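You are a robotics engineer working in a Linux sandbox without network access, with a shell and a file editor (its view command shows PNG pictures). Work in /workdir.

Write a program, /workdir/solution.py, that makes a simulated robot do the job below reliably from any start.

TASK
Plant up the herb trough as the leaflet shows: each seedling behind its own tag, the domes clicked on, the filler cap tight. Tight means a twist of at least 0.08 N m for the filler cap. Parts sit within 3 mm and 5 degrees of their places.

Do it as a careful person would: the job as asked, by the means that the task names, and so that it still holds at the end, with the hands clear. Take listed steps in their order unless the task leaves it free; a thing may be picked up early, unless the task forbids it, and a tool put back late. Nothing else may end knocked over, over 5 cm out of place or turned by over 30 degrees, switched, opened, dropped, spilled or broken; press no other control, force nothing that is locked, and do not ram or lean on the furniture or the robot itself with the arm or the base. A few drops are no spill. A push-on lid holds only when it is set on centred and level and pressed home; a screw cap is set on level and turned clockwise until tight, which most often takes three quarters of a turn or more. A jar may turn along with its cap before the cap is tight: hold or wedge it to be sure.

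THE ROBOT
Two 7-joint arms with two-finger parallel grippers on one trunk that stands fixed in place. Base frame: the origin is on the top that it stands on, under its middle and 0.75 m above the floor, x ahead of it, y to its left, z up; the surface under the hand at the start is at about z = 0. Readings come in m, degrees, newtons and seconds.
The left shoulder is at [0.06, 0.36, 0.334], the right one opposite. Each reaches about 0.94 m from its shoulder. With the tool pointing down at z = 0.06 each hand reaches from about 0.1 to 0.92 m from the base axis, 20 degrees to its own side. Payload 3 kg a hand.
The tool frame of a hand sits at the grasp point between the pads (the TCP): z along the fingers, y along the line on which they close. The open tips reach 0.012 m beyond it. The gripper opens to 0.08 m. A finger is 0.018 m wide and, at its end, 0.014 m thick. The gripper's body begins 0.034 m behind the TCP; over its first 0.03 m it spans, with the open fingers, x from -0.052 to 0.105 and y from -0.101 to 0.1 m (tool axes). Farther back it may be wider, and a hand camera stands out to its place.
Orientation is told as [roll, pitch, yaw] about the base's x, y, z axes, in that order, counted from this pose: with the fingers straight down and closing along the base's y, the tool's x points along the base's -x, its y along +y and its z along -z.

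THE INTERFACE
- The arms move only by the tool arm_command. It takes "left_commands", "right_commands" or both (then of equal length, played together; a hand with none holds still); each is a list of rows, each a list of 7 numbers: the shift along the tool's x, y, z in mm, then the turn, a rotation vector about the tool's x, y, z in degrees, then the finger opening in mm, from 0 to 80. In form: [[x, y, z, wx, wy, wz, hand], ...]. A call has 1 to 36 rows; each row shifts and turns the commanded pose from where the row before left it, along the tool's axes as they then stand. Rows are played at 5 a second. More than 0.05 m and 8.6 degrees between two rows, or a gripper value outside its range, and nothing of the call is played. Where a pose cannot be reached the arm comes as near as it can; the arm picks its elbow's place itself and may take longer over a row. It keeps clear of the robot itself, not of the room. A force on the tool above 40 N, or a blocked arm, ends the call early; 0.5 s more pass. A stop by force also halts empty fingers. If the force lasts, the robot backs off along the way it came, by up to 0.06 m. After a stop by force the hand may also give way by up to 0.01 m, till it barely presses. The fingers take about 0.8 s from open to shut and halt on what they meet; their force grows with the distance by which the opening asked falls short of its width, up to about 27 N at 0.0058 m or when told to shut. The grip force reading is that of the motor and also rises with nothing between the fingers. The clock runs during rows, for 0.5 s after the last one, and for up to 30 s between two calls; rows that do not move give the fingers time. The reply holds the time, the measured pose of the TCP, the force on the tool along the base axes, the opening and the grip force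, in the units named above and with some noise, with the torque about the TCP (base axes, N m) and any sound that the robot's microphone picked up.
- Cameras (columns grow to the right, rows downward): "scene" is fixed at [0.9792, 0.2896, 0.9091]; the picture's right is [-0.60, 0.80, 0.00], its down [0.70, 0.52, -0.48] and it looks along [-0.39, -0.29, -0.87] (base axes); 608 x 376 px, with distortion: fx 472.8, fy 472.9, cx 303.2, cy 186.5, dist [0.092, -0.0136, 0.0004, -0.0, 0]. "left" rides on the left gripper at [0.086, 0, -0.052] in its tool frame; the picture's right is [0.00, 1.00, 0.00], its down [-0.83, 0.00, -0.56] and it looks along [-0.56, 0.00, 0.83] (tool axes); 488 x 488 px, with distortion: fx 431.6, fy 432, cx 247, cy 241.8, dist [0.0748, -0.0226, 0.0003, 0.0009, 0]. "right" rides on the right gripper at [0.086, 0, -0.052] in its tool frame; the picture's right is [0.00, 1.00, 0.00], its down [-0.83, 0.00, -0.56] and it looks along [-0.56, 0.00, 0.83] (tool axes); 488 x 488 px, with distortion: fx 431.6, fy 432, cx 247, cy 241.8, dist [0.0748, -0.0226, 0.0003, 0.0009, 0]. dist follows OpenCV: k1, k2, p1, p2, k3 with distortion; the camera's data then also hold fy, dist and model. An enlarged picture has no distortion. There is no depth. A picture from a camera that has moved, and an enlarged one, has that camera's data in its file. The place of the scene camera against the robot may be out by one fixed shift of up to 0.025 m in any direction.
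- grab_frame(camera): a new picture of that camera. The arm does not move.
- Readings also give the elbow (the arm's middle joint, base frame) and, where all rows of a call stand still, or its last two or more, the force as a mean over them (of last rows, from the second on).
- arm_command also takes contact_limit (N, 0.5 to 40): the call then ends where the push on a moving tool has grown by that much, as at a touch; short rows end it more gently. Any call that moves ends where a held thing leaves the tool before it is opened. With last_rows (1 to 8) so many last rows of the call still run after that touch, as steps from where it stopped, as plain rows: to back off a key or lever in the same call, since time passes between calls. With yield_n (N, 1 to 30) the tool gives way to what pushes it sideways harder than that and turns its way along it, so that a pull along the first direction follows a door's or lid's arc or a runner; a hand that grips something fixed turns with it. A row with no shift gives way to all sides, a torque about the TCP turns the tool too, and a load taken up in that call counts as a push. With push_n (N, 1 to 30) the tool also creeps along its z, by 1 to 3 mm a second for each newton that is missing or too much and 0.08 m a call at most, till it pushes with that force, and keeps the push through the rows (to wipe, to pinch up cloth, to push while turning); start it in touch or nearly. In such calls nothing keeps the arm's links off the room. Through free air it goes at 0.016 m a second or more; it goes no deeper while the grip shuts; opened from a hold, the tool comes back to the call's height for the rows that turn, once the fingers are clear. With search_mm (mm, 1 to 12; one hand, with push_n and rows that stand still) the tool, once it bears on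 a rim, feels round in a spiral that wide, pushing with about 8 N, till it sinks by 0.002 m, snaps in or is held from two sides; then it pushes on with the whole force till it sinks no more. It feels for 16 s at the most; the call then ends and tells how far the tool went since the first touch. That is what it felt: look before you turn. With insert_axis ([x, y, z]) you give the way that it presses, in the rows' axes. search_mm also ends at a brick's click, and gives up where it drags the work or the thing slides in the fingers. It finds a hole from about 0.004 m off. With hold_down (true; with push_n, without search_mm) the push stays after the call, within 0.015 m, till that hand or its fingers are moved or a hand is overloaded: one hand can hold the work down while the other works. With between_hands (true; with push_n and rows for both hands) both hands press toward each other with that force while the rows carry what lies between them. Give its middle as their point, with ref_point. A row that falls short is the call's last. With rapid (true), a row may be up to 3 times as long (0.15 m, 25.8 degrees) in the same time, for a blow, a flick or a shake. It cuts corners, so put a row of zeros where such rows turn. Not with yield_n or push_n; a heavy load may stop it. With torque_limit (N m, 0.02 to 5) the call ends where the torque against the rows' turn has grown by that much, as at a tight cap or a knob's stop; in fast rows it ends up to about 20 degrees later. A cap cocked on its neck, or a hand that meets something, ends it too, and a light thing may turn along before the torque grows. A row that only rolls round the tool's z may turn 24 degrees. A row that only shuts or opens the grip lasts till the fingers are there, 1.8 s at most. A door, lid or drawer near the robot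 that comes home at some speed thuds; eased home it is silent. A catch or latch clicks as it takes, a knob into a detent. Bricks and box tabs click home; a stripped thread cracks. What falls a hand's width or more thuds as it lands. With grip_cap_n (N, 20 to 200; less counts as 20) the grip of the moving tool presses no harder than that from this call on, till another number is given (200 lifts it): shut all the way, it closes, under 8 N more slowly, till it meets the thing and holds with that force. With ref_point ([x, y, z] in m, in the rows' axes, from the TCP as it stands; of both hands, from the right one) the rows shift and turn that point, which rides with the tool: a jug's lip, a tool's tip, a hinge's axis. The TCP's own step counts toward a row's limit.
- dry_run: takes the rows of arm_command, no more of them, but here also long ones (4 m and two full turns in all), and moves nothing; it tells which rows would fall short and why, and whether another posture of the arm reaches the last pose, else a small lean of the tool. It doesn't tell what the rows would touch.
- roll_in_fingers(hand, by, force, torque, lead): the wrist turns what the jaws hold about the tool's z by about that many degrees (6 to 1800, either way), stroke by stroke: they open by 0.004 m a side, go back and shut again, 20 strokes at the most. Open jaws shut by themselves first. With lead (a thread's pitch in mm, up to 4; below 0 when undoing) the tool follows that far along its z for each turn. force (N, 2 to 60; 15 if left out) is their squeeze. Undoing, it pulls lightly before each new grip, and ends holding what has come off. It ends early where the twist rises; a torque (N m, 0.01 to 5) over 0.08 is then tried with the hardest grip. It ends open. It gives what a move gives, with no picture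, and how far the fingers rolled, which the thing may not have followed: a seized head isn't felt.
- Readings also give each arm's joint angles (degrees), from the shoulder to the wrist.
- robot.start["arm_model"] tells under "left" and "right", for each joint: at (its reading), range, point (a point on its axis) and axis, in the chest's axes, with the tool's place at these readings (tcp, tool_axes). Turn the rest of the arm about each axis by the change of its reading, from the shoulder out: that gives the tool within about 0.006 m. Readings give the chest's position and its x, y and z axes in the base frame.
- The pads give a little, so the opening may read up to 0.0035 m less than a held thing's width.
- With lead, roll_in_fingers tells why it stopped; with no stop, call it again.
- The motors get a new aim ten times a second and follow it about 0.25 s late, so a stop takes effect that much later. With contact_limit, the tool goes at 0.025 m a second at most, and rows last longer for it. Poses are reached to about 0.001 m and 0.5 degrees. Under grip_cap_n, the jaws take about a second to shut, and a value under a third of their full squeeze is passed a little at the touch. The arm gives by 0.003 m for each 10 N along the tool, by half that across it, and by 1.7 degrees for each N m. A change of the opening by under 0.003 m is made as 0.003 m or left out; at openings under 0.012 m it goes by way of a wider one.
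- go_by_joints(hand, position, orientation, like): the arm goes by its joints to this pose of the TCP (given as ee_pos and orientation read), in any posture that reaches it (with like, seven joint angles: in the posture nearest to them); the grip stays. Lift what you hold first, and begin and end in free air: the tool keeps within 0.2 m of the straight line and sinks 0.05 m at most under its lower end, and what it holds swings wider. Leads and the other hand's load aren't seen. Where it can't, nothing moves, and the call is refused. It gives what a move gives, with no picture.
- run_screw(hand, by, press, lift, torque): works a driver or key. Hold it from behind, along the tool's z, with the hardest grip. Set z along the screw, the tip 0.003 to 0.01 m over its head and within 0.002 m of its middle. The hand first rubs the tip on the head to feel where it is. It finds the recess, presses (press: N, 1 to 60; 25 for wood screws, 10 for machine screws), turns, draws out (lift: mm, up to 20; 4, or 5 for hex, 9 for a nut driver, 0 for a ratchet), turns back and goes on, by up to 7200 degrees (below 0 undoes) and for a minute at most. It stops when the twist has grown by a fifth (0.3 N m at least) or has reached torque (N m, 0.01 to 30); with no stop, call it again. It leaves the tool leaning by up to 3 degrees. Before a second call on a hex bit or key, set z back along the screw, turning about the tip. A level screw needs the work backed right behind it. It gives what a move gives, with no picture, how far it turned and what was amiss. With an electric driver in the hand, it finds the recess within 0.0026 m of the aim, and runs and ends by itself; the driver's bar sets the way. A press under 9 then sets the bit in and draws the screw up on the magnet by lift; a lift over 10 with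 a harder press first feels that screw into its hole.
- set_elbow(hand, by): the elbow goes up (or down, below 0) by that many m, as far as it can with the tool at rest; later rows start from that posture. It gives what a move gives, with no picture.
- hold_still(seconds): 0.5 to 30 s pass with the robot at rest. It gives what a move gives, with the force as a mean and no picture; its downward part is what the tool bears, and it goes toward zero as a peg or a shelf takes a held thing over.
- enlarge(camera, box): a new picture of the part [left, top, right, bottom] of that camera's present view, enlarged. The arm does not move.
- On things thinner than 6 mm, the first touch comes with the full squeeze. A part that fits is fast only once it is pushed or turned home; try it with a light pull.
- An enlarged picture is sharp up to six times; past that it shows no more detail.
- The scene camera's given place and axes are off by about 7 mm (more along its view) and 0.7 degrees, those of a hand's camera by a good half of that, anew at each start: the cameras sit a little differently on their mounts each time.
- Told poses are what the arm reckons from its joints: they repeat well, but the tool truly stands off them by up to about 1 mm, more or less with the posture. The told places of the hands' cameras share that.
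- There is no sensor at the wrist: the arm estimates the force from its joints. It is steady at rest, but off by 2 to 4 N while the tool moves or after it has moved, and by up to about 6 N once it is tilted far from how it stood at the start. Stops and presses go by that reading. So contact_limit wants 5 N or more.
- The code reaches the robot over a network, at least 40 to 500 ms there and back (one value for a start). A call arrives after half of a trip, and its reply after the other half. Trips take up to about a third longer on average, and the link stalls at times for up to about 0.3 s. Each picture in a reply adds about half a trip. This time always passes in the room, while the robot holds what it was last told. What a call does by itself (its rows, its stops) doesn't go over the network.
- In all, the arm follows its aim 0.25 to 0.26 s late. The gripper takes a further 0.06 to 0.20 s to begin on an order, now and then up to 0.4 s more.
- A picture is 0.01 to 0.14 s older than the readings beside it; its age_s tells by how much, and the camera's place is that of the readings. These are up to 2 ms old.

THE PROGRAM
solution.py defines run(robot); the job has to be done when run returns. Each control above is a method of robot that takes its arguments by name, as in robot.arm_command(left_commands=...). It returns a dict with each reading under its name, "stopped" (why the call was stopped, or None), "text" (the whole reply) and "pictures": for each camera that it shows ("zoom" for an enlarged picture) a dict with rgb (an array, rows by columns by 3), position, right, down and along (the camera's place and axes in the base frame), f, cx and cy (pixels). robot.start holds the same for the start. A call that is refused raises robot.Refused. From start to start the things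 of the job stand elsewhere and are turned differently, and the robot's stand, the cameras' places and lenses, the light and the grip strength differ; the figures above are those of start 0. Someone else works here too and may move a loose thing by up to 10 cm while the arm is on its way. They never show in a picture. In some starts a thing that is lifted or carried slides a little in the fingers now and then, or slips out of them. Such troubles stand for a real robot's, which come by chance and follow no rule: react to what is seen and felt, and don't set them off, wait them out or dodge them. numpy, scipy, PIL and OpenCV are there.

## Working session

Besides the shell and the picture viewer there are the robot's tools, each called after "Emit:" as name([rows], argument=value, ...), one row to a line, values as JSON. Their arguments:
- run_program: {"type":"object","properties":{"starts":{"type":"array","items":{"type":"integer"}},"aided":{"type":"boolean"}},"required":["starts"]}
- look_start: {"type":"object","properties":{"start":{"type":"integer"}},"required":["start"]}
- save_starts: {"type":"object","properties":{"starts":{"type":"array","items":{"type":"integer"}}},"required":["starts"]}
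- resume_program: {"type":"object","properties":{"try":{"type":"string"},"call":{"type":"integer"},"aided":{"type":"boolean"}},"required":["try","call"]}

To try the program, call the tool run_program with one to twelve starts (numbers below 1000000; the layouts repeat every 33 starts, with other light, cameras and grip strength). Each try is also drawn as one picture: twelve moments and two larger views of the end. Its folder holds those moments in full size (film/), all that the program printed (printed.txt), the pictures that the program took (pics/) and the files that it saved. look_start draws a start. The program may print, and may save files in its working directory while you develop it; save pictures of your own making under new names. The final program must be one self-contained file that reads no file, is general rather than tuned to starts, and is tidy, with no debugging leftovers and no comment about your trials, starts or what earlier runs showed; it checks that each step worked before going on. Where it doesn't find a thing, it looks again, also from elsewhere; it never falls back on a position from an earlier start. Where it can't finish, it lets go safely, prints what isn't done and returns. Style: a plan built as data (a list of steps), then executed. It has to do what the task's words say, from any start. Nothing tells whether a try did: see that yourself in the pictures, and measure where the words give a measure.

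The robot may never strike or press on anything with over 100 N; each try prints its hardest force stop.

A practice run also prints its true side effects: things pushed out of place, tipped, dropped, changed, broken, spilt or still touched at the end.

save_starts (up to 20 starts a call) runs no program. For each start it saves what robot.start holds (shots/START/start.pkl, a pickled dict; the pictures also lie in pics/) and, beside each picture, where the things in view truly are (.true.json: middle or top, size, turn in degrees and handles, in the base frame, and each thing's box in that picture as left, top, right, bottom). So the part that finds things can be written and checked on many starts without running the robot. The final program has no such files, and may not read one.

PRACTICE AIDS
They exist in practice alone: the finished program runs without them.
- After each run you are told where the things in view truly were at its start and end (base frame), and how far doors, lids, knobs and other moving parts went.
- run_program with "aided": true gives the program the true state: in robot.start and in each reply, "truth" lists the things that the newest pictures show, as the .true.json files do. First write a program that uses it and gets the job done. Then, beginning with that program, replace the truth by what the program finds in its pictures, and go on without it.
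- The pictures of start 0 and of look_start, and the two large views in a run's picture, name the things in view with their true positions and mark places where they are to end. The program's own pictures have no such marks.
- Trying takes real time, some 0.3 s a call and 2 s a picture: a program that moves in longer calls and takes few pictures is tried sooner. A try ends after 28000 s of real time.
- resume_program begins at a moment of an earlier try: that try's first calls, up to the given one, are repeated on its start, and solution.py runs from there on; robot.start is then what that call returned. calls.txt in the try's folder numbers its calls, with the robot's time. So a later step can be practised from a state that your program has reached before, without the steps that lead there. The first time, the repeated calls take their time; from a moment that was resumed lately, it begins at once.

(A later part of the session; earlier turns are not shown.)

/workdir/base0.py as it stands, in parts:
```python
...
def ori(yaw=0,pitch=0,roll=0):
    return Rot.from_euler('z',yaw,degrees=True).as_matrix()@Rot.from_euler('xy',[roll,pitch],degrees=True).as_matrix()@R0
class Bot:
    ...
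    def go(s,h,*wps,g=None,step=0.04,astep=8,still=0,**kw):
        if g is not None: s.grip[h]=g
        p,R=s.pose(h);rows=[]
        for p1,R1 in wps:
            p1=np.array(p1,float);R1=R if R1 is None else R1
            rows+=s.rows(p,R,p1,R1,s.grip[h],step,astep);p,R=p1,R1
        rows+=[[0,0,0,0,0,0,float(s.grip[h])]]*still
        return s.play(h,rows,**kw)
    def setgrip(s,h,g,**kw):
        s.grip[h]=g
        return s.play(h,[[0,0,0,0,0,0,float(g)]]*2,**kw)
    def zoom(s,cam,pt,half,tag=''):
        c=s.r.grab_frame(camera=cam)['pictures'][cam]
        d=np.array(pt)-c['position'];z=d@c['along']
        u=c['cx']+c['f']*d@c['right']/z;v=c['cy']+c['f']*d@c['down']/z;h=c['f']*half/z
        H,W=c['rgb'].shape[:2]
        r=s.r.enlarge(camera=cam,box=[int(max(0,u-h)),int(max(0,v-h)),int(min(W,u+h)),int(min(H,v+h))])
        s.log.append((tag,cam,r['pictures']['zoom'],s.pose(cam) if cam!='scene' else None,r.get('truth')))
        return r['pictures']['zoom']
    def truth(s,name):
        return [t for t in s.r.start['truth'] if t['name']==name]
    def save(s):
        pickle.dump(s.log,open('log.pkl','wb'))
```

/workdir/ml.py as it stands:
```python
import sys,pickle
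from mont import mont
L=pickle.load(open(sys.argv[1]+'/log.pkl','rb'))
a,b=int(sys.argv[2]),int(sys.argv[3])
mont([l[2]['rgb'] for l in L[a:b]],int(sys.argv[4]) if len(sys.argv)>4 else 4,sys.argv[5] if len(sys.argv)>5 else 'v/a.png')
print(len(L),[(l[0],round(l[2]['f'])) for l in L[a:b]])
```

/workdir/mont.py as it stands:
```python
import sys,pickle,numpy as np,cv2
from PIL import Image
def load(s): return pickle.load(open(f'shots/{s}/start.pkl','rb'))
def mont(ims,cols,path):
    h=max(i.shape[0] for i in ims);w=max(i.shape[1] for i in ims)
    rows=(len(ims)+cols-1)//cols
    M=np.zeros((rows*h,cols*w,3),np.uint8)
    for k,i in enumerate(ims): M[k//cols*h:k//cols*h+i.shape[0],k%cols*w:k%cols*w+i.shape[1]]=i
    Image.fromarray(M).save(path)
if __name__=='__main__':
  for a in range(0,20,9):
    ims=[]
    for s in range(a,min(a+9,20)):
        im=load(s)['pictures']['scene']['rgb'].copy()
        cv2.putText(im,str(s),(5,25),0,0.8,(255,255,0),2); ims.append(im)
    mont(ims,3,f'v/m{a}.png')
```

View /workdir/v/a.png

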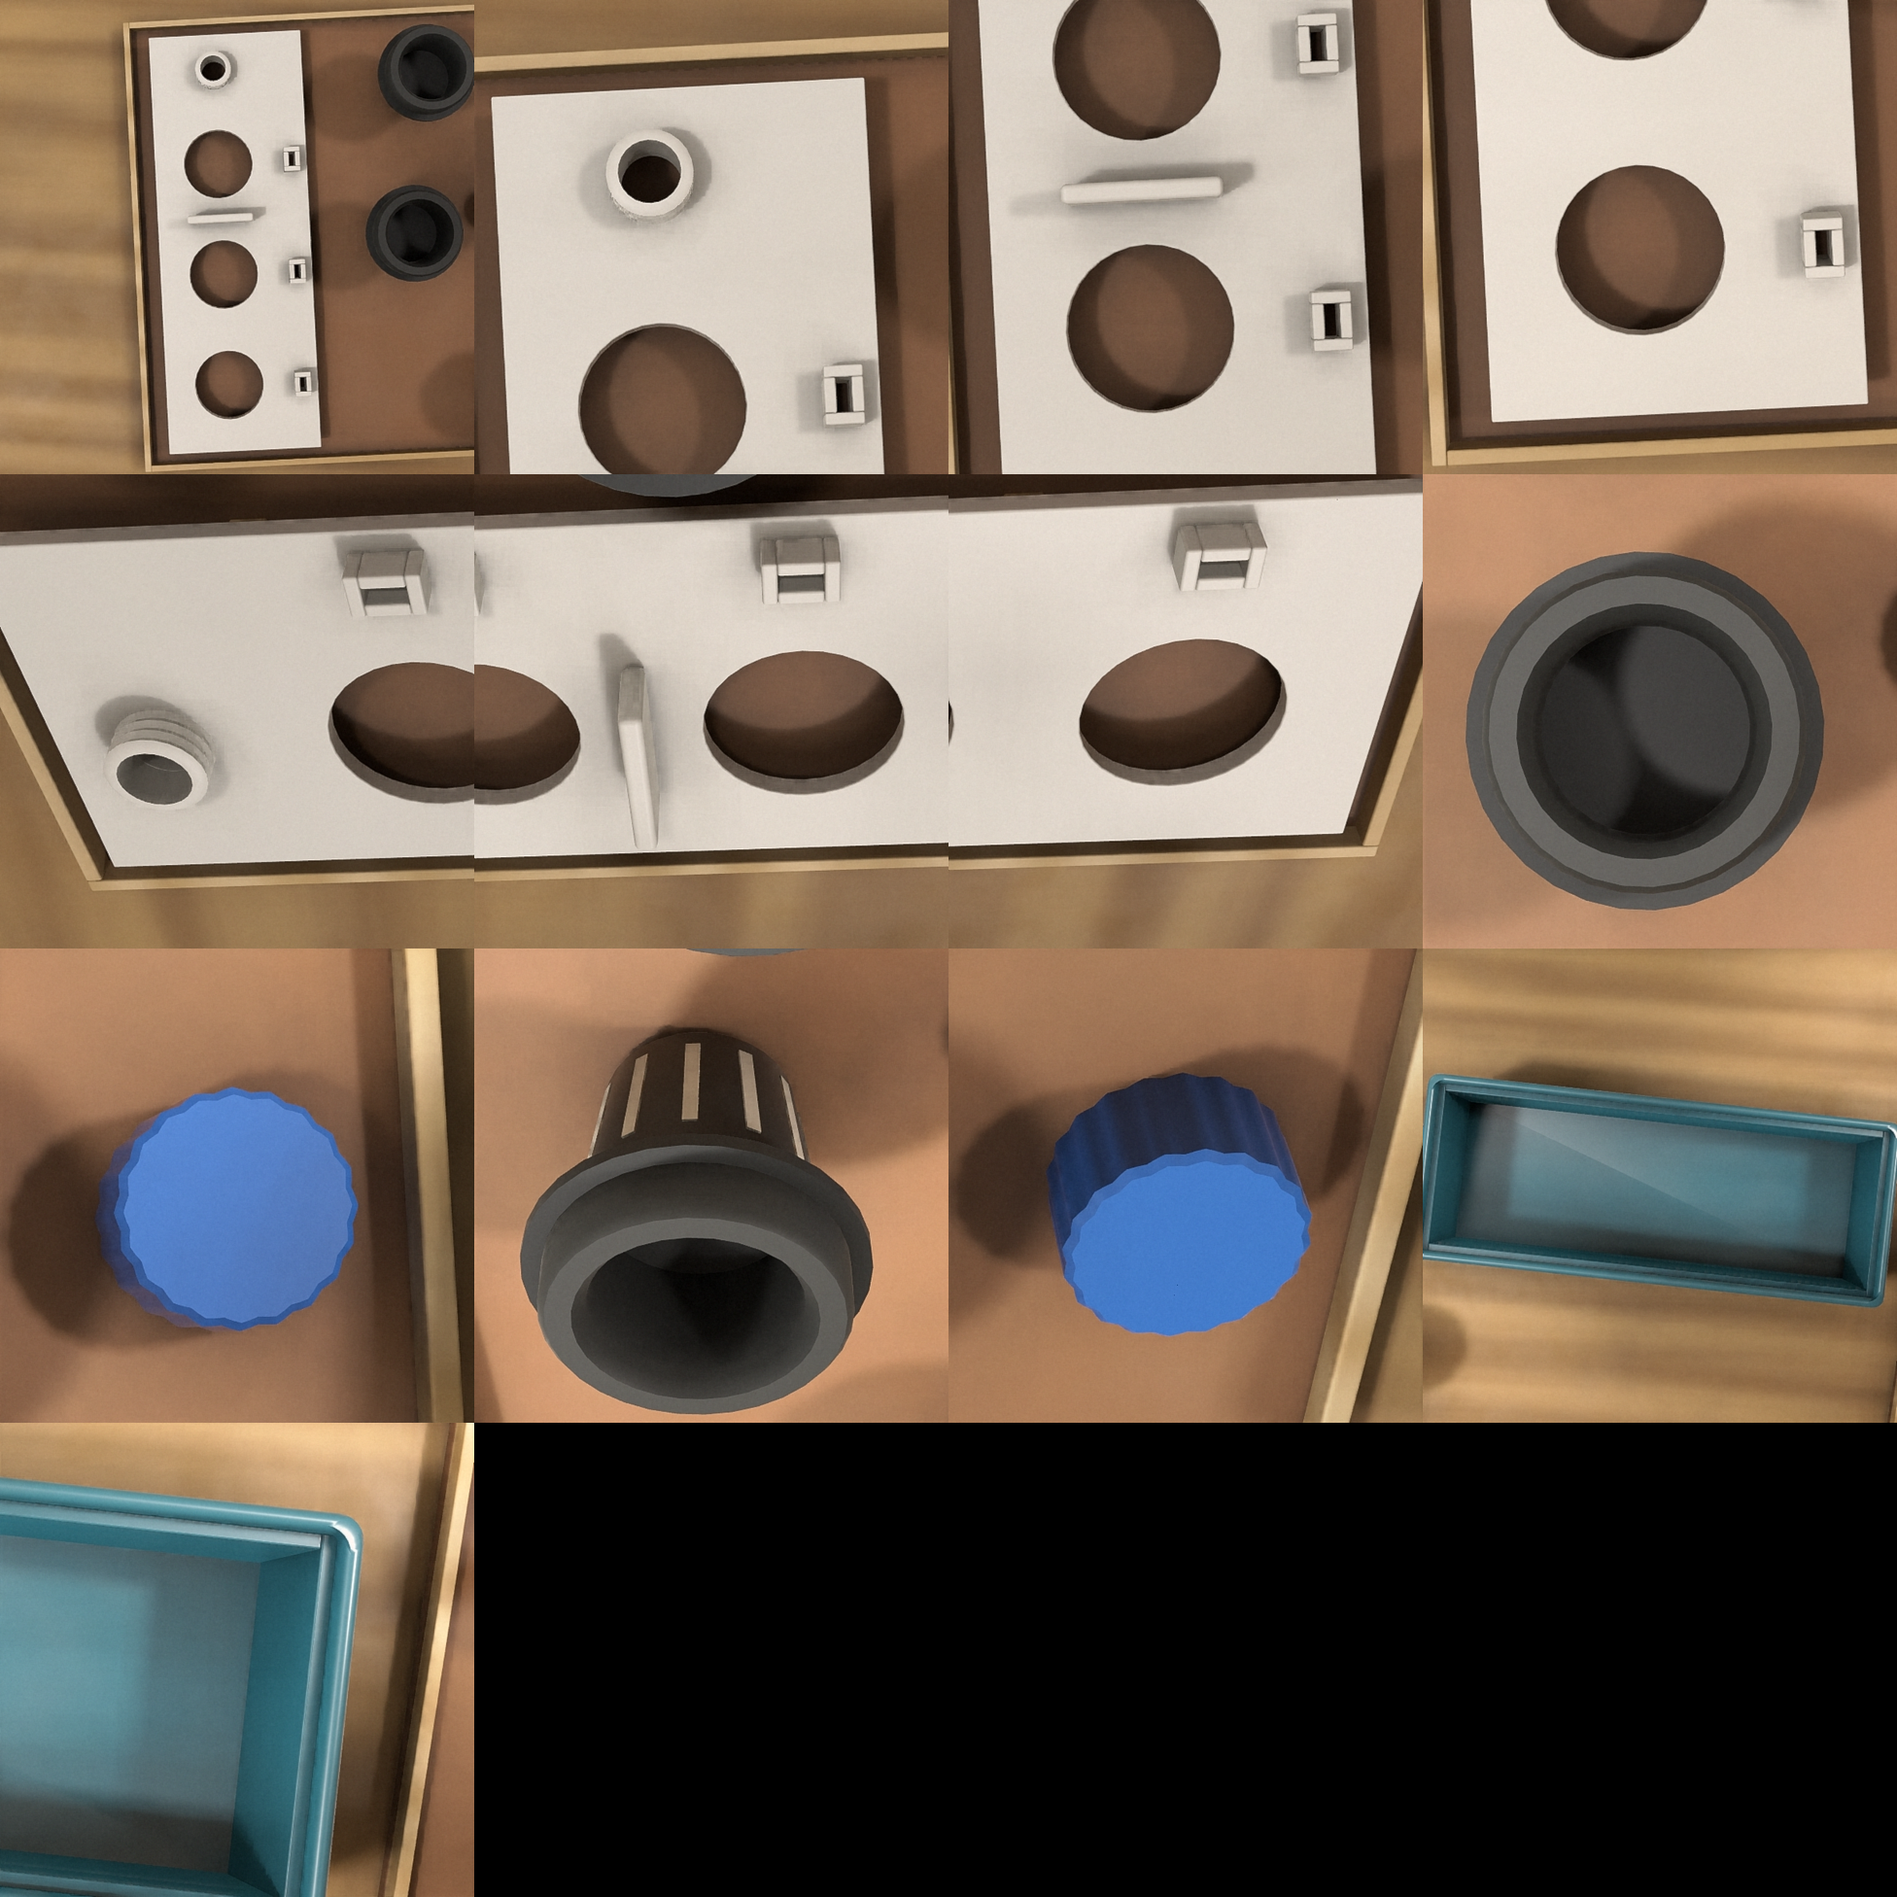

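View /workdir/v/b.png

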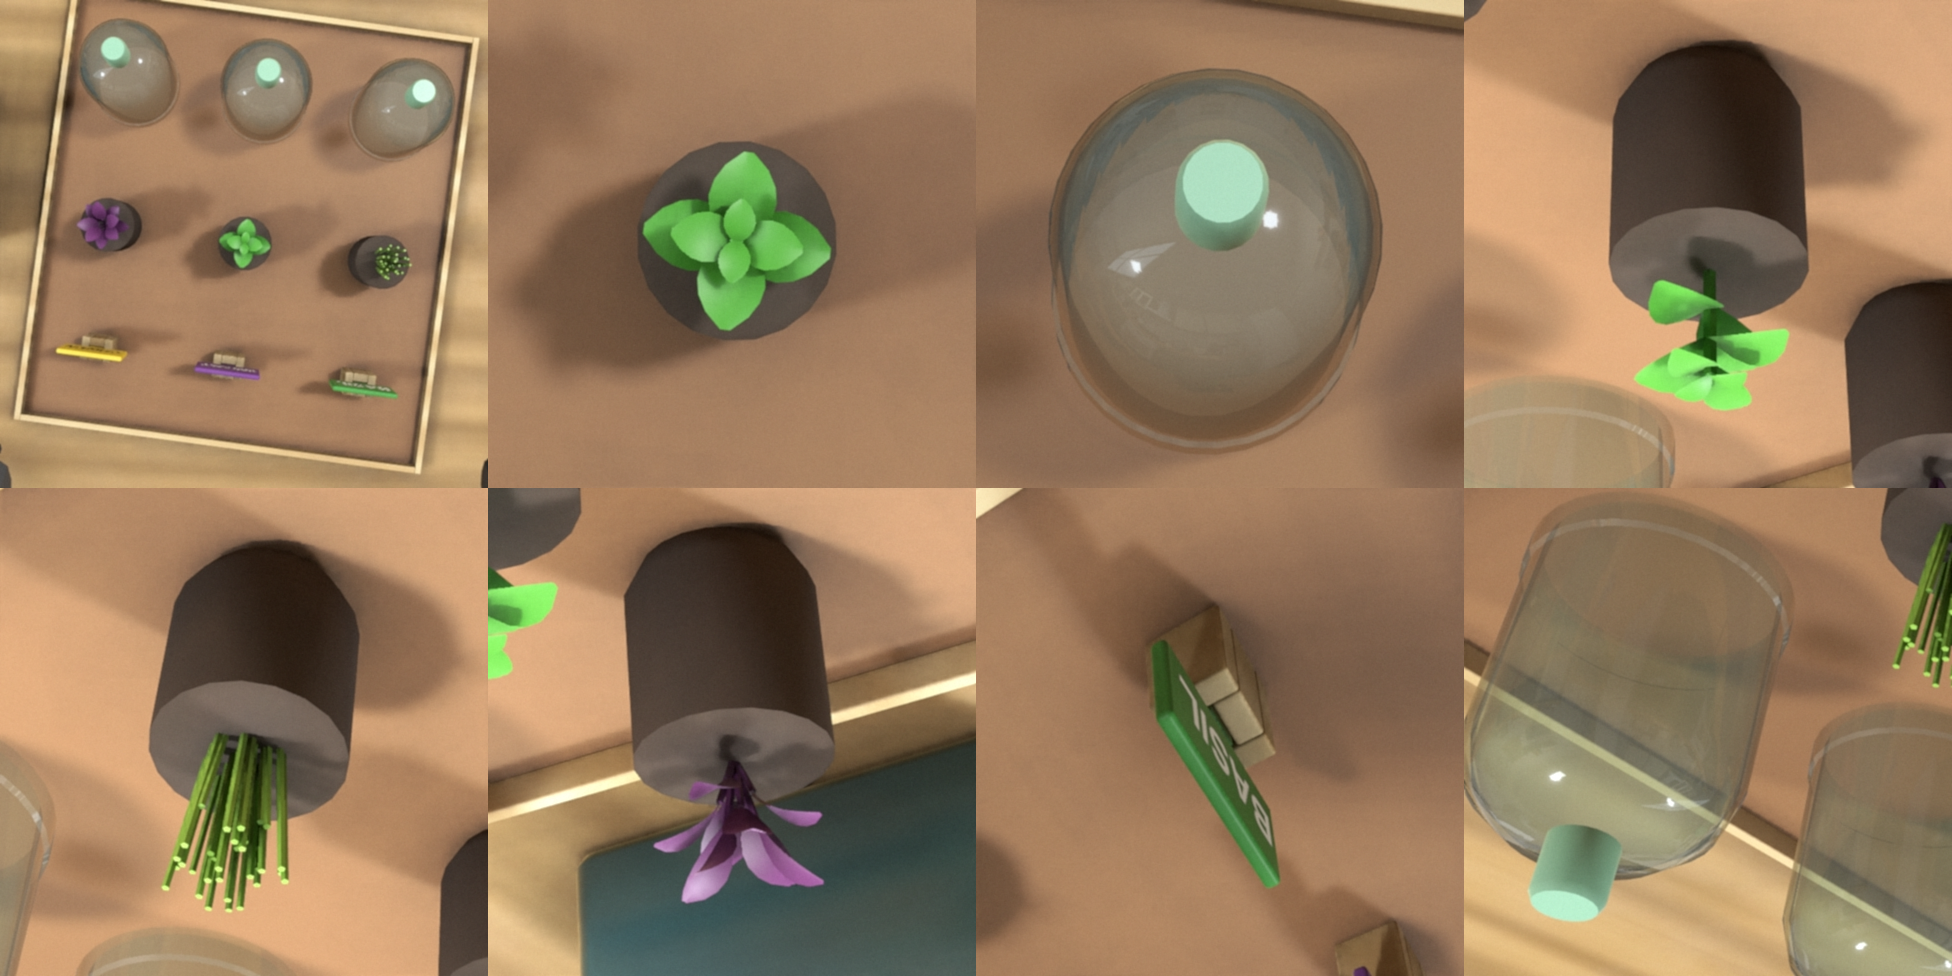

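```bash
cd /workdir; cat > meas.py <<'E'
import numpy as np, cv2, pickle
from scipy.spatial.transform import Rotation as Rot
from scipy.ndimage import gaussian_filter1d
from scipy.optimize import least_squares
from mont import mont
class V:
    def __init__(s,p):
        s.p=p; s.img=p['rgb'].astype(np.float32); s.R=np.c_[p['right'],p['down'],p['along']]
        u,_,vt=np.linalg.svd(s.R); s.R=u@vt; s.t=np.array(p['position'])*1000
    def pose(s,d):
        return s.R@Rot.from_rotvec(np.radians(d[:3])).as_matrix(), s.t+s.R@d[3:6]
    def proj(s,P,d):
        R,t=s.pose(d); q=(P-t)@R; p=s.p
        x,y=q[:,0]/q[:,2],q[:,1]/q[:,2]
        if 'dist' in p:
            k1,k2,p1,p2,k3=p['dist']; r2=x*x+y*y; k=1+k1*r2+k2*r2*r2
            x,y=x*k+2*p1*x*y+p2*(r2+2*x*x),y*k+p1*(r2+2*y*y)+2*p2*x*y
        return np.c_[p['cx']+p['f']*x,p['cy']+p.get('fy',p['f'])*y]
def circ(c,r,n=40,a0=0,a1=360):
    a=np.radians(a0+(a1-a0)*(np.arange(n)+.5)/n)
    return np.c_[c[0]+r*np.cos(a),c[1]+r*np.sin(a),np.full(n,c[2])],np.c_[-np.sin(a),np.cos(a),0*a]
def seg(a,b,n=10,m=.08):
    a=np.array(a,float);b=np.array(b,float);t=np.linspace(m,1-m,n)[:,None]
    return a+(b-a)*t,np.tile((b-a)/np.linalg.norm(b-a),(n,1))
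def cat(L): return np.vstack([l[0] for l in L]),np.vstack([l[1] for l in L])
def search(v,uv,nr,L,pol=None):
    s=np.arange(-L-3,L+3.01,.5); tg=np.c_[-nr[:,1],nr[:,0]]
    pr=0
    for k in(-1.5,0,1.5):
        X=uv[:,None]+s[None,:,None]*nr[:,None]+k*tg[:,None]
        pr=pr+cv2.remap(v.img,X[...,0].astype('f4'),X[...,1].astype('f4'),cv2.INTER_CUBIC,borderMode=cv2.BORDER_REPLICATE)/3
    g=gaussian_filter1d(pr,2,axis=1,order=1)*2
    m=np.linalg.norm(g,axis=2)
    pk=(m>np.roll(m,1,1))&(m>=np.roll(m,-1,1))&(abs(s)<=L)
    sc=np.where(pk,m*np.exp(-.5*(s/L*1.3)**2),0); i=sc.argmax(1).clip(1,len(s)-2); r=np.arange(len(i))
    a,b,c=m[r,i-1],m[r,i],m[r,i+1]; o=s[i]+.25*(a-c)/np.minimum(a-2*b+c,-1e-6)
    H,W=v.img.shape[:2]
    ok=(sc.max(1)>2)&(uv[:,0]>L+3)&(uv[:,0]<W-L-4)&(uv[:,1]>L+3)&(uv[:,1]<H-L-4)
    return o,ok
def fit(views,model,par,free,Ls,prior={},out='v/a.png',cols=4):
    def cal(p): return np.array([p.get('c%d'%i,0) for i in range(6)])
    for L in Ls:
        obs=[]
        for k,v in enumerate(views):
            P,T=model(par,k,v.pose(cal(par))[1]); uv=v.proj(P,cal(par)); t=v.proj(P+T*.1,cal(par))-uv
            t/=np.linalg.norm(t,axis=1)[:,None]; nr=np.c_[t[:,1],-t[:,0]]
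            px=v.p['f']/np.linalg.norm(P.mean(0)-v.t)
            o,ok=search(v,uv,nr,max(2,L*px)); obs.append((uv+o[:,None]*nr,nr,ok,px))
        cams=[v.pose(cal(par))[1] for v in views]
        def res(x):
            p=dict(par);p.update(zip(free,x));r=[]
            for k,v in enumerate(views):
                q,nr,ok,px=obs[k]
                r.append((((v.proj(model(p,k,cams[k])[0],cal(p))-q)*nr).sum(1)/px)[ok])
            r=np.concatenate(r); sc=max(L/5,.05); r=np.sign(r)*np.sqrt(np.log1p((r/sc)**2))
            return np.r_[r,[(p[n]-m)/s for n,(m,s) in prior.items()]]
        S=least_squares(res,[par[n] for n in free],max_nfev=15); par=dict(par);par.update(zip(free,S.x))
    ims=[]
    for k,v in enumerate(views):
        im=v.p['rgb'].copy(); uv=v.proj(model(par,k,cams[k])[0],cal(par)); q,nr,ok,px=obs[k]
        e=abs(((uv-q)*nr).sum(1))/px
        print(k,ok.sum(),'med mm',np.round(np.median(e[ok]),3) if ok.any() else None,end='; ')
        for a,o,ee in zip(uv,ok,e):
            if abs(a).max()<2000: cv2.circle(im,tuple(int(round(x*8)) for x in a),8,(0,255,0) if o and ee<.2 else (255,0,0),-1,cv2.LINE_AA,3)
        ims.append(im)
    print();print({k:round(float(v),2) for k,v in par.items()}); mont(ims,cols,out)
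    return par
def place(p,P,T,pre=''):
    R=Rot.from_euler('xyz',[p.get(pre+'rx',0),p.get(pre+'ry',0),p.get(pre+'yaw',0)],degrees=True).as_matrix()
    return P@R.T+[p[pre+'x'],p[pre+'y'],p[pre+'z']],T@R.T
def rect(cx,cy,a,b,z,n=8,m=.1):
    c=[(cx-a,cy-b,z),(cx+a,cy-b,z),(cx+a,cy+b,z),(cx-a,cy+b,z)]
    return [seg(c[i],c[(i+1)%4],n,m) for i in range(4)]
E
cat > m1.py <<'E'
from meas import *
L=pickle.load(open('runs/005_start3/log.pkl','rb'))
views=[V(l[2]) for l in L[:7]]
def m0(p,k,cam):
    E=rect(0,0,132,48,0,40,.03)+[circ((p['h%d'%i],p['hy'],0),p['hr']) for i in range(3)]
    return place(p,*cat(E))
par=dict(x=484,y=-424,z=18,yaw=-177,rx=0,ry=0,h0=-90,h1=-20,h2=50,hy=8,hr=21.5,**{'c%d'%i:0 for i in range(6)})
pr={'c%d'%i:(0,.5 if i<3 else 4) for i in range(6)}
par=fit(views,m0,par,['x','y','z','yaw']+list(pr),[8,6,4,2],pr)
par=fit(views,m0,par,list(par),[1,.5,.3],pr)
def m1(p,k,cam):
    E=rect(0,0,132,48,0,40,.03)+[circ((p['h%d'%i],p['hy'],0),p['hr']) for i in range(3)]
    E+=[circ((p['nx'],p['ny'],p['nz']),p['nr'])]
    for i in range(3): E+=rect(p['h%d'%i],p['sy'],p['sa'],p['sb'],p['sz'],5,.2)
    return place(p,*cat(E))
par.update(nx=106,ny=8,nz=12,nr=7.5,sy=-37.5,sa=4.5,sb=2,sz=10)
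par=fit(views,m1,par,['nx','ny','nz','nr','sy','sa','sb','sz'],[2,1.5,1,.5,.3])
E
python m1.py
```

```text
0 280 med mm 0.092; 1 98 med mm 0.118; 2 103 med mm 0.073; 3 126 med mm 0.047; 4 79 med mm 0.08; 5 90 med mm 0.101; 6 94 med mm 0.124; 
{'x': 485.36, 'y': -424.13, 'z': 19.89, 'yaw': -176.59, 'rx': 0.0, 'ry': 0.0, 'h0': -90.0, 'h1': -20.0, 'h2': 50.0, 'hy': 8.0, 'hr': 21.5, 'c0': 0.09, 'c1': -0.05, 'c2': -0.37, 'c3': 2.71, 'c4': -0.67, 'c5': 0.63}
0 280 med mm 0.089; 1 100 med mm 0.165; 2 104 med mm 0.05; 3 126 med mm 0.049; 4 84 med mm 0.027; 5 90 med mm 0.035; 6 97 med mm 0.032; 
{'x': 486.01, 'y': -423.55, 'z': 20.9, 'yaw': -176.58, 'rx': 0.2, 'ry': -0.05, 'h0': -90.01, 'h1': -19.97, 'h2': 50.02, 'hy': 7.99, 'hr': 21.58, 'c0': -0.09, 'c1': -0.12, 'c2': -0.39, 'c3': 3.77, 'c4': -1.37, 'c5': -0.31}
0 380 med mm 0.097; 1 160 med mm 0.059; 2 144 med mm 0.044; 3 146 med mm 0.043; 4 144 med mm 0.027; 5 110 med mm 0.032; 6 117 med mm 0.035; 
{'x': 486.01, 'y': -423.55, 'z': 20.9, 'yaw': -176.58, 'rx': 0.2, 'ry': -0.05, 'h0': -90.01, 'h1': -19.97, 'h2': 50.02, 'hy': 7.99, 'hr': 21.58, 'c0': -0.09, 'c1': -0.12, 'c2': -0.39, 'c3': 3.77, 'c4': -1.37, 'c5': -0.31, 'nx': 107.96, 'ny': 7.97, 'nz': 10.27, 'nr': 7.84, 'sy': -38.03, 'sa': 4.54, 'sb': 2.04, 'sz': 7.97}
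```

View /workdir/v/a.png

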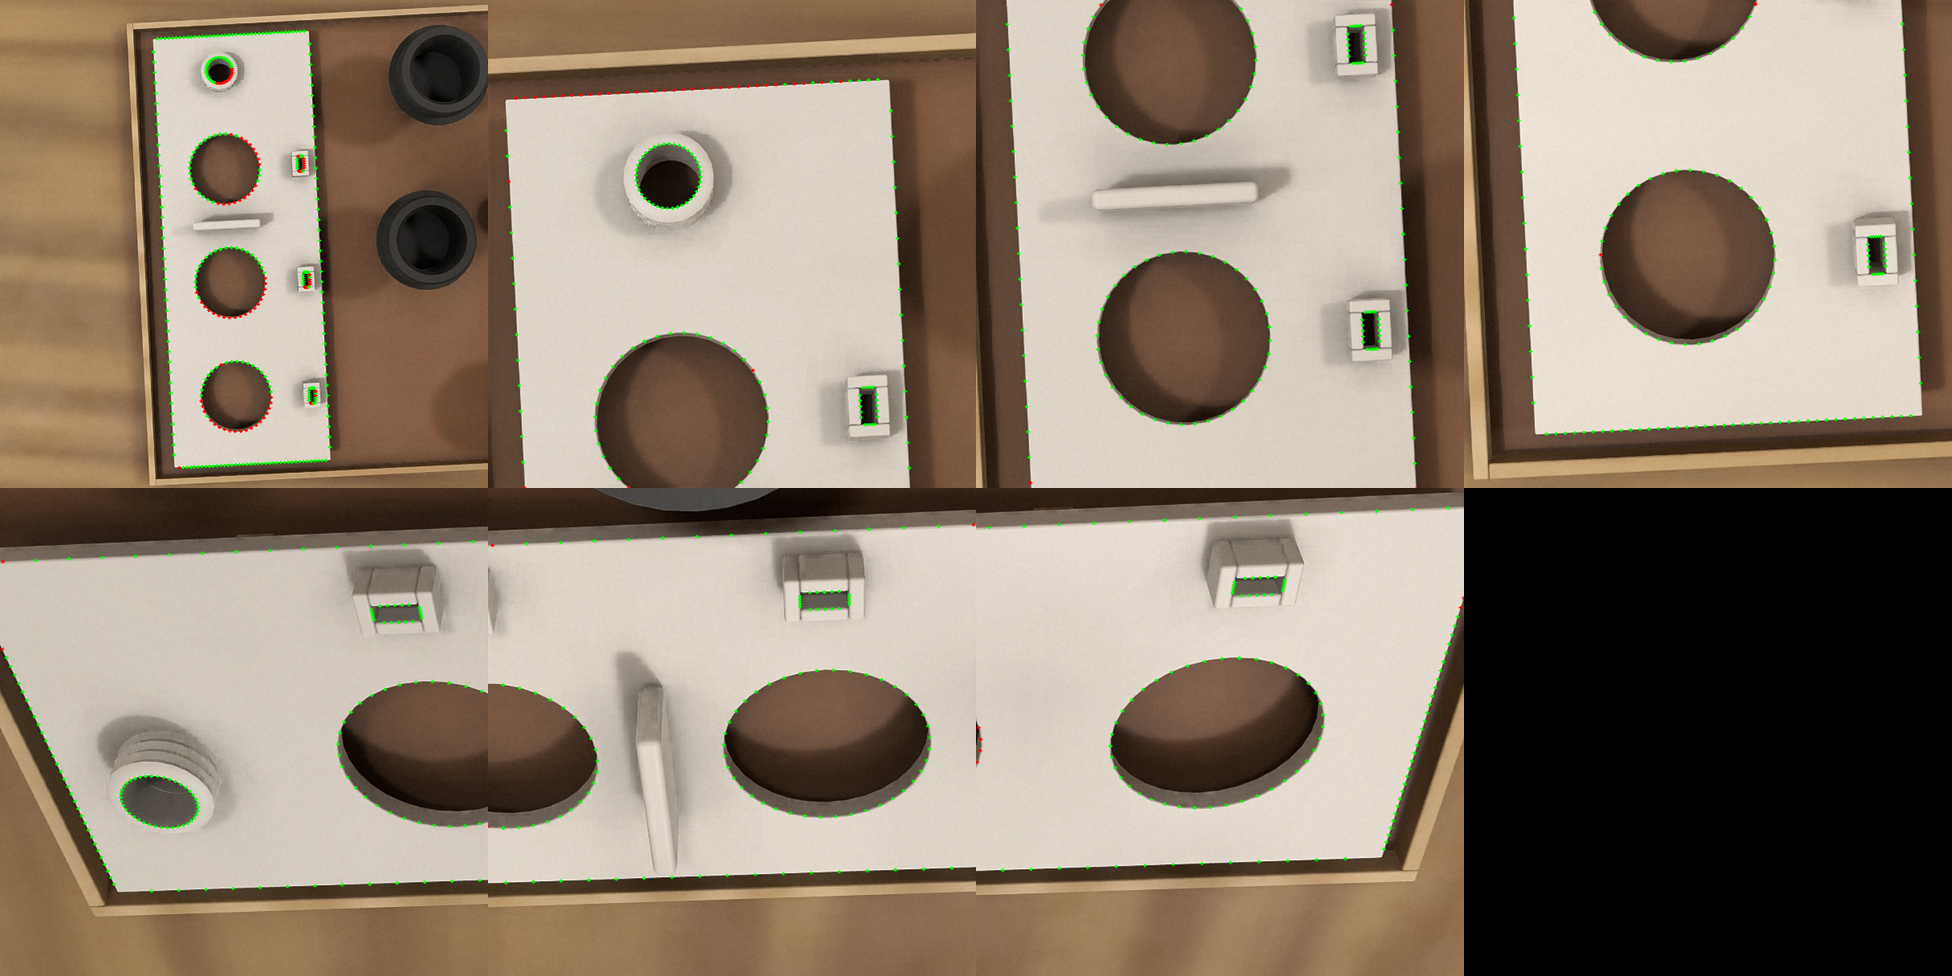

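```bash
cd /workdir; cat >> meas.py <<'E'
def cone(r0,z0,r1,z1,c,n=6):
    # silhouette generators of a cone about z, camera c in the local frame
    k=(r1-r0)/(z1-z0); d=np.hypot(c[0],c[1]); q=(r0+k*(c[2]-z0))/d
    if abs(q)>=1: q=np.sign(q)*.999
    a0=np.arctan2(c[1],c[0]); da=np.arccos(q); E=[]
    for a in(a0+da,a0-da):
        u=np.array([np.cos(a),np.sin(a),0]); E.append(seg(u*r0+[0,0,z0],u*r1+[0,0,z1],n,.12))
    return E
def arc(r,z,c,near,half=80,n=20):
    a=np.degrees(np.arctan2(c[1],c[0]))+(0 if near else 180)
    return circ((0,0,z),r,n,a-half,a+half)
E
cat > m2.py <<'E'
from meas import *
L=pickle.load(open('runs/005_start3/log.pkl','rb'))
C={'c0': -0.09, 'c1': -0.12, 'c2': -0.39, 'c3': 3.77, 'c4': -1.37, 'c5': -0.31}
views=[V(L[i][2]) for i in(7,9)]
def m0(p,k,cam):
    c=cam-[p['x'],p['y'],p['z']]
    E=[circ((0,0,0),p['ri'])]
    E+=[circ((0,0,0),p['ro'])]
    E+=[circ((0,0,p['zf']),p['rf'])] if k==0 else [arc(p['rf'],p['zf'],c,1,100,30)]
    return place(p,*cat(E))
par=dict(x=480,y=-317.5,z=60,ri=19.5,ro=24,rf=28.4,zf=-12,**C)
par=fit(views,m0,par,['x','y','z'],[4,3,2],cols=2)
par=fit(views,m0,par,['x','y','z','ri','ro','rf','zf'],[2,1.5,1,.5,.3],cols=2)
def m1(p,k,cam):
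    c=cam-[p['x'],p['y'],p['z']]
    if k==0: E=[circ((0,0,p['zb']),p['rb']),circ((0,0,p['zc']),p['rc'])]
    else: E=[arc(p['rc'],p['zc'],c,1,60),arc(p['r0'],-53,c,1,50),*cone(p['r0'],-53,p['r1'],-20,c),arc(p['rf'],p['zg'],c,1,60),arc(p['rb'],p['zb'],c,0,20)]
    return place(p,*cat(E))
par.update(zb=-18,rb=17.5,rc=25.5,zc=-11,r0=16,r1=20,zg=-15)
par=fit(views,m1,par,['zb','rb','rc','zc','r0','r1','zg'],[1.5,1,.5,.3],cols=2,out='v/b.png')
views=[V(L[i][2]) for i in(8,10)]
def m2(p,k,cam):
    c=cam-[p['x'],p['y'],p['z']]
    E=[circ((0,0,0),p['ri'])]+([arc(p['ro'],p['zb'],c,1,70),*cone(p['ro'],-16,p['ro'],-1,c)] if k else [])+[arc(p['ro'],-1,c,0,70)]
    return place(p,*cat(E))
par=dict(x=461,y=-248.5,z=23,ri=13.8,ro=14.7,zb=-16,**C)
par=fit(views,m2,par,['x','y','z'],[3,2],cols=2,out='v/c.png')
par=fit(views,m2,par,['x','y','z','ri','ro','zb'],[1,.7,.5],cols=2,out='v/c.png')
from PIL import Image
mont([np.array(Image.open(f'v/{c}.png')) for c in 'abc'],2,'v/a.png')
E
python m2.py
```

```text
0 120 med mm 0.165; 1 104 med mm 0.233; 
{'x': 479.73, 'y': -317.74, 'z': 58.97, 'ri': 19.5, 'ro': 24.0, 'rf': 28.4, 'zf': -12.0, 'c0': -0.09, 'c1': -0.12, 'c2': -0.39, 'c3': 3.77, 'c4': -1.37, 'c5': -0.31}
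0 120 med mm 0.029; 1 80 med mm 0.175; 
{'x': 479.75, 'y': -317.89, 'z': 58.84, 'ri': 19.58, 'ro': 23.83, 'rf': 28.54, 'zf': -10.75, 'c0': -0.09, 'c1': -0.12, 'c2': -0.39, 'c3': 3.77, 'c4': -1.37, 'c5': -0.31}
0 78 med mm 0.07; 1 49 med mm 0.127; 
{'x': 479.75, 'y': -317.89, 'z': 58.84, 'ri': 19.58, 'ro': 23.83, 'rf': 28.54, 'zf': -10.75, 'c0': -0.09, 'c1': -0.12, 'c2': -0.39, 'c3': 3.77, 'c4': -1.37, 'c5': -0.31, 'zb': -18.14, 'rb': 17.03, 'rc': 24.77, 'zc': -10.83, 'r0': 16.51, 'r1': 19.69, 'zg': -13.42}
0 60 med mm 0.367; 1 92 med mm 0.261; 
{'x': 460.47, 'y': -248.15, 'z': 21.48, 'ri': 13.8, 'ro': 14.7, 'zb': -16.0, 'c0': -0.09, 'c1': -0.12, 'c2': -0.39, 'c3': 3.77, 'c4': -1.37, 'c5': -0.31}
0 58 med mm 0.2; 1 90 med mm 0.143; 
{'x': 460.55, 'y': -248.04, 'z': 21.58, 'ri': 14.06, 'ro': 14.57, 'zb': -16.73, 'c0': -0.09, 'c1': -0.12, 'c2': -0.39, 'c3': 3.77, 'c4': -1.37, 'c5': -0.31}
```

View /workdir/v/a.png

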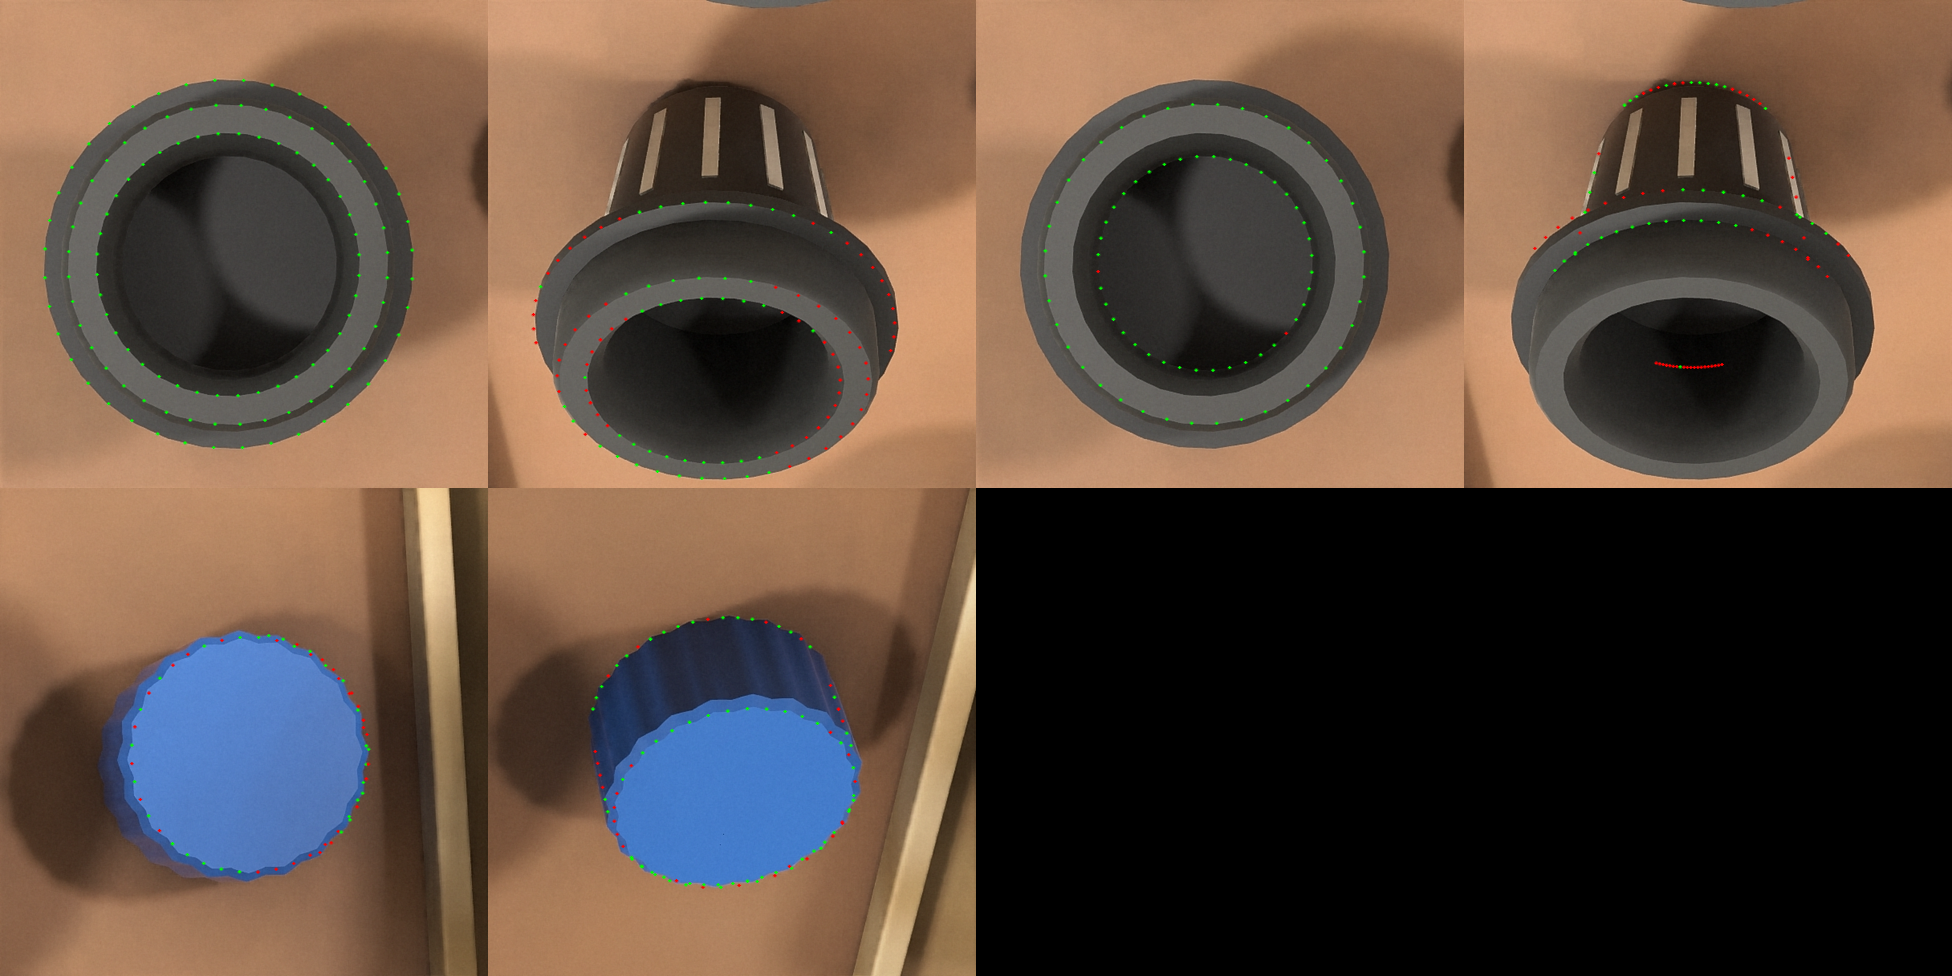

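```bash
cd /workdir; cat base0.py > solution.py; cat >> solution.py <<'E'
CAM=np.array([0.086,0,-0.052]);AL=np.array([-0.563,0,0.8265])
def aim(pt,dist,R):
    return np.array(pt)-R@(CAM+dist*AL),R
def run(robot):
    b=Bot(robot)
    c=np.array([0.55,-0.2,0.3])
    b.go('right',(c,ori()),still=1)
    b.go('left',aim(c+[0,0,0.034],0.45,ori(-90,-55.7)),still=2)
    b.zoom('left',c+[0,0,0.04],0.125,'y0');print(b.pose('right'))
    b.go('right',(c,ori(90)),still=2)
    b.zoom('left',c+[0,0,0.04],0.125,'y90');print(b.pose('right'))
    b.zoom('left',c+[0.04,0,0.02],0.04,'y90');print(b.pose('right'))
    b.setgrip('right',0)
    b.zoom('left',c+[0,0,0.02],0.04,'y90');print(b.pose('right'))
    b.go('right',(c,ori(0)),still=2)
    b.zoom('left',c+[0,0,0.02],0.04,'y0');print(b.pose('right'))
    b.setgrip('right',80)
    b.go('right',(c,ori(90,-75)),still=2)
    b.zoom('left',c+[0,0,0.02],0.125,'under');print(b.pose('right'))
    b.go('right',([0.5,-0.5,0.3],ori()))
    deck=b.truth('pot deck')[0]['centre']
    s=b.truth('basil seedling')[0]['centre']
    b.go('left',([0.55,0.25,0.3],ori()))
    for yaw,pitch in[(0,34.3),(-180,-20),(-90,-15),(-130,-30),(-45,-10)]:
        b.go('left',aim(s,0.35,ori(yaw*0.5 if yaw==-180 else yaw,0)),aim(s,0.33,ori(yaw,pitch)),still=2)
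        for n in['basil seedling','basil tag','clear dome']:
            b.zoom('left',b.truth(n)[-1]['centre'],0.055 if 'dome' in n else 0.04,n)
    b.save()
E
```

```text
(no output)
```

Emit:
run_program(starts=[3], aided=true)

```text
start 3: the program ran to its end; ended at 61 s after 56 calls; force stops 0; side effects: none; picture: runs/006_start3/film.png
truly, at the start (base frame, m): herb trough middle [0.456, -0.047, 0.031], turned 84.0 degrees; pot deck middle [0.484, -0.424, 0.025], turned -177.0 degrees; wick pot middle [0.574, -0.235, 0.032], turned 152.0 degrees; basil seedling middle [0.523, 0.258, 0.036], turned 82.0 degrees; basil tag middle [0.615, 0.331, 0.025], turned 82.0 degrees; wick pot middle [0.478, -0.318, 0.032], turned 93.0 degrees; chive seedling middle [0.536, 0.343, 0.038], turned 82.0 degrees; chive tag middle [0.59, 0.163, 0.025], turned 82.0 degrees; wick pot middle [0.384, -0.311, 0.032], turned -94.0 degrees; red kale seedling middle [0.511, 0.174, 0.035], turned 82.0 degrees; red kale tag middle [0.602, 0.247, 0.025], turned 82.0 degrees; filler cap middle [0.459, -0.249, 0.013], turned 128.0 degrees; clear dome middle [0.417, 0.188, 0.047], turned 82.0 degrees; clear dome middle [0.429, 0.272, 0.047], turned 82.0 degrees; clear dome middle [0.442, 0.356, 0.047], turned 82.0 degrees; parts tray middle [0.513, 0.26, 0.012], turned 82.0 degrees
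truly, at the end (base frame, m): herb trough middle [0.456, -0.047, 0.031], turned 84.0 degrees; pot deck middle [0.484, -0.424, 0.025], turned -177.0 degrees; wick pot middle [0.574, -0.235, 0.032], turned 152.0 degrees; basil seedling middle [0.523, 0.258, 0.036], turned 82.0 degrees; basil tag middle [0.615, 0.331, 0.025], turned 82.0 degrees; wick pot middle [0.478, -0.318, 0.032], turned 93.0 degrees; chive seedling middle [0.536, 0.343, 0.038], turned 82.0 degrees; chive tag middle [0.59, 0.163, 0.025], turned 82.0 degrees; wick pot middle [0.384, -0.311, 0.032], turned -94.0 degrees; red kale seedling middle [0.511, 0.174, 0.035], turned 82.0 degrees; red kale tag middle [0.602, 0.247, 0.025], turned 82.0 degrees; filler cap middle [0.459, -0.249, 0.013], turned 128.0 degrees; clear dome middle [0.417, 0.188, 0.047], turned 82.0 degrees; clear dome middle [0.429, 0.272, 0.047], turned 82.0 degrees; clear dome middle [0.442, 0.356, 0.047], turned 82.0 degrees; parts tray middle [0.513, 0.26, 0.012], turned 82.0 degrees
.03, 0.03, 0.0] g 0.0 26.0 stop None ["right joints allow a turn about the tool's z of"] [] 1.2
(array([ 0.5502, -0.1998,  0.3001]), array([[-1.66533454e-16, -9.99998477e-01, -1.74532837e-03],
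       [-9.99998477e-01,  3.04617110e-06, -1.74532571e-03],
       [ 1.74532837e-03,  1.74532571e-03, -9.99996954e-01]]))
right t 16.9 pos [0.5509, -0.2006, 0.2996] [0.1, -0.1, 0.3] F [-0.1, 0.5, 0.2] M [-0.09, -0.09, 0.06] g 0.0 26.4 stop None ["right joints allow a turn about the tool's z of"] [] 1.7
(array([ 0.5509, -0.2006,  0.2996]), array([[-0.99998477, -0.005239  ,  0.00173616],
       [-0.00523596,  0.99998475,  0.00175444],
       [-0.00174533,  0.00174533, -0.99999695]]))
right t 19.3 pos [0.5506, -0.2006, 0.3001] [0.1, -0.1, 0.3] F [0.5, -0.5, 0.0] M [0.05, 0.05, 0.02] g 0.0796 0.0 stop None ["right joints allow a turn about the tool's z of"] [] 0.9
right t 23.2 pos [0.5492, -0.2001, 0.3002] [1.2, -74.9, 88.6] F [0.8, 1.7, 2.5] M [-0.39, -0.17, 0.21] g 0.0796 0.0 stop None ["right joints allow a turn about the tool's z of"] [] 2.0
(array([ 0.5492, -0.2001,  0.3002]), array([[-0.00636469, -0.99997624,  0.00264726],
       [-0.26042675,  0.00421352,  0.96548442],
       [-0.96547263,  0.00545559, -0.26044738]]))
right t 27.5 pos [0.501, -0.4999, 0.2992] [0.0, -0.1, 0.0] F [0.8, 1.4, 0.1] M [-0.2, 0.19, 0.06] g 0.0796 0.0 stop None ["right joints allow a turn about the tool's z of"] [] 2.1
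left t 30.8 pos [0.5508, 0.2494, 0.3001] [0.1, -0.2, 0.1] F [0.6, 2.3, -1.4] M [-0.24, 0.04, 0.21] g 0.0799 0.1 stop None ["left joints allow a turn about the tool's z of"] [] 1.8
left t 33.7 pos [0.5643, 0.2579, 0.2741] [-0.1, 34.4, -0.2] F [1.4, 1.5, -0.2] M [-0.33, 0.16, 0.28] g 0.0799 0.0 stop None ["left joints allow a turn about the tool's z of"] [] 1.6
left t 41.6 pos [0.692, 0.2583, 0.2094] [0.2, -20.2, 180.0] F [-0.6, 2.3, 0.9] M [-0.43, -0.07, 0.17] g 0.0799 0.0 stop None ["left joints allow a turn about the tool's z of"] [] 3.2
left t 47.5 pos [0.5241, 0.4117, 0.2238] [0.4, -15.0, -90.3] F [1.5, 2.5, 0.8] M [-0.17, 0.07, 0.03] g 0.0799 0.1 stop None ["left joints allow a turn about the tool's z of"] [] 2.1
left t 52.5 pos [0.6487, 0.4087, 0.1765] [-0.4, -30.1, -129.8] F [0.8, 1.2, 0.0] M [-0.34, 0.23, 0.2] g 0.0799 0.0 stop None ["left joints allow a turn about the tool's z of"] [] 1.7
left t 58.5 pos [0.4258, 0.3548, 0.2358] [0.1, -9.9, -44.8] F [1.8, 0.3, 0.9] M [0.05, 0.23, 0.16] g 0.0799 0.0 stop None ["left joints allow a turn about the tool's z of"] [] 2.1
```

```bash
cd /workdir; python ml.py runs/006_start3 0 6 3; python ml.py runs/006_start3 9 21 4 v/b.png
```

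```text
21 [('y0', 879), ('y90', 882), ('y90', 2740), ('y90', 2737), ('y0', 2737), ('under', 882)]
21 [('basil seedling', 2008), ('basil tag', 1602), ('clear dome', 1726), ('basil seedling', 2008), ('basil tag', 1731), ('clear dome', 1113), ('basil seedling', 2008), ('basil tag', 1402), ('clear dome', 1351), ('basil seedling', 2009), ('basil tag', 2139), ('clear dome', 1043)]
```

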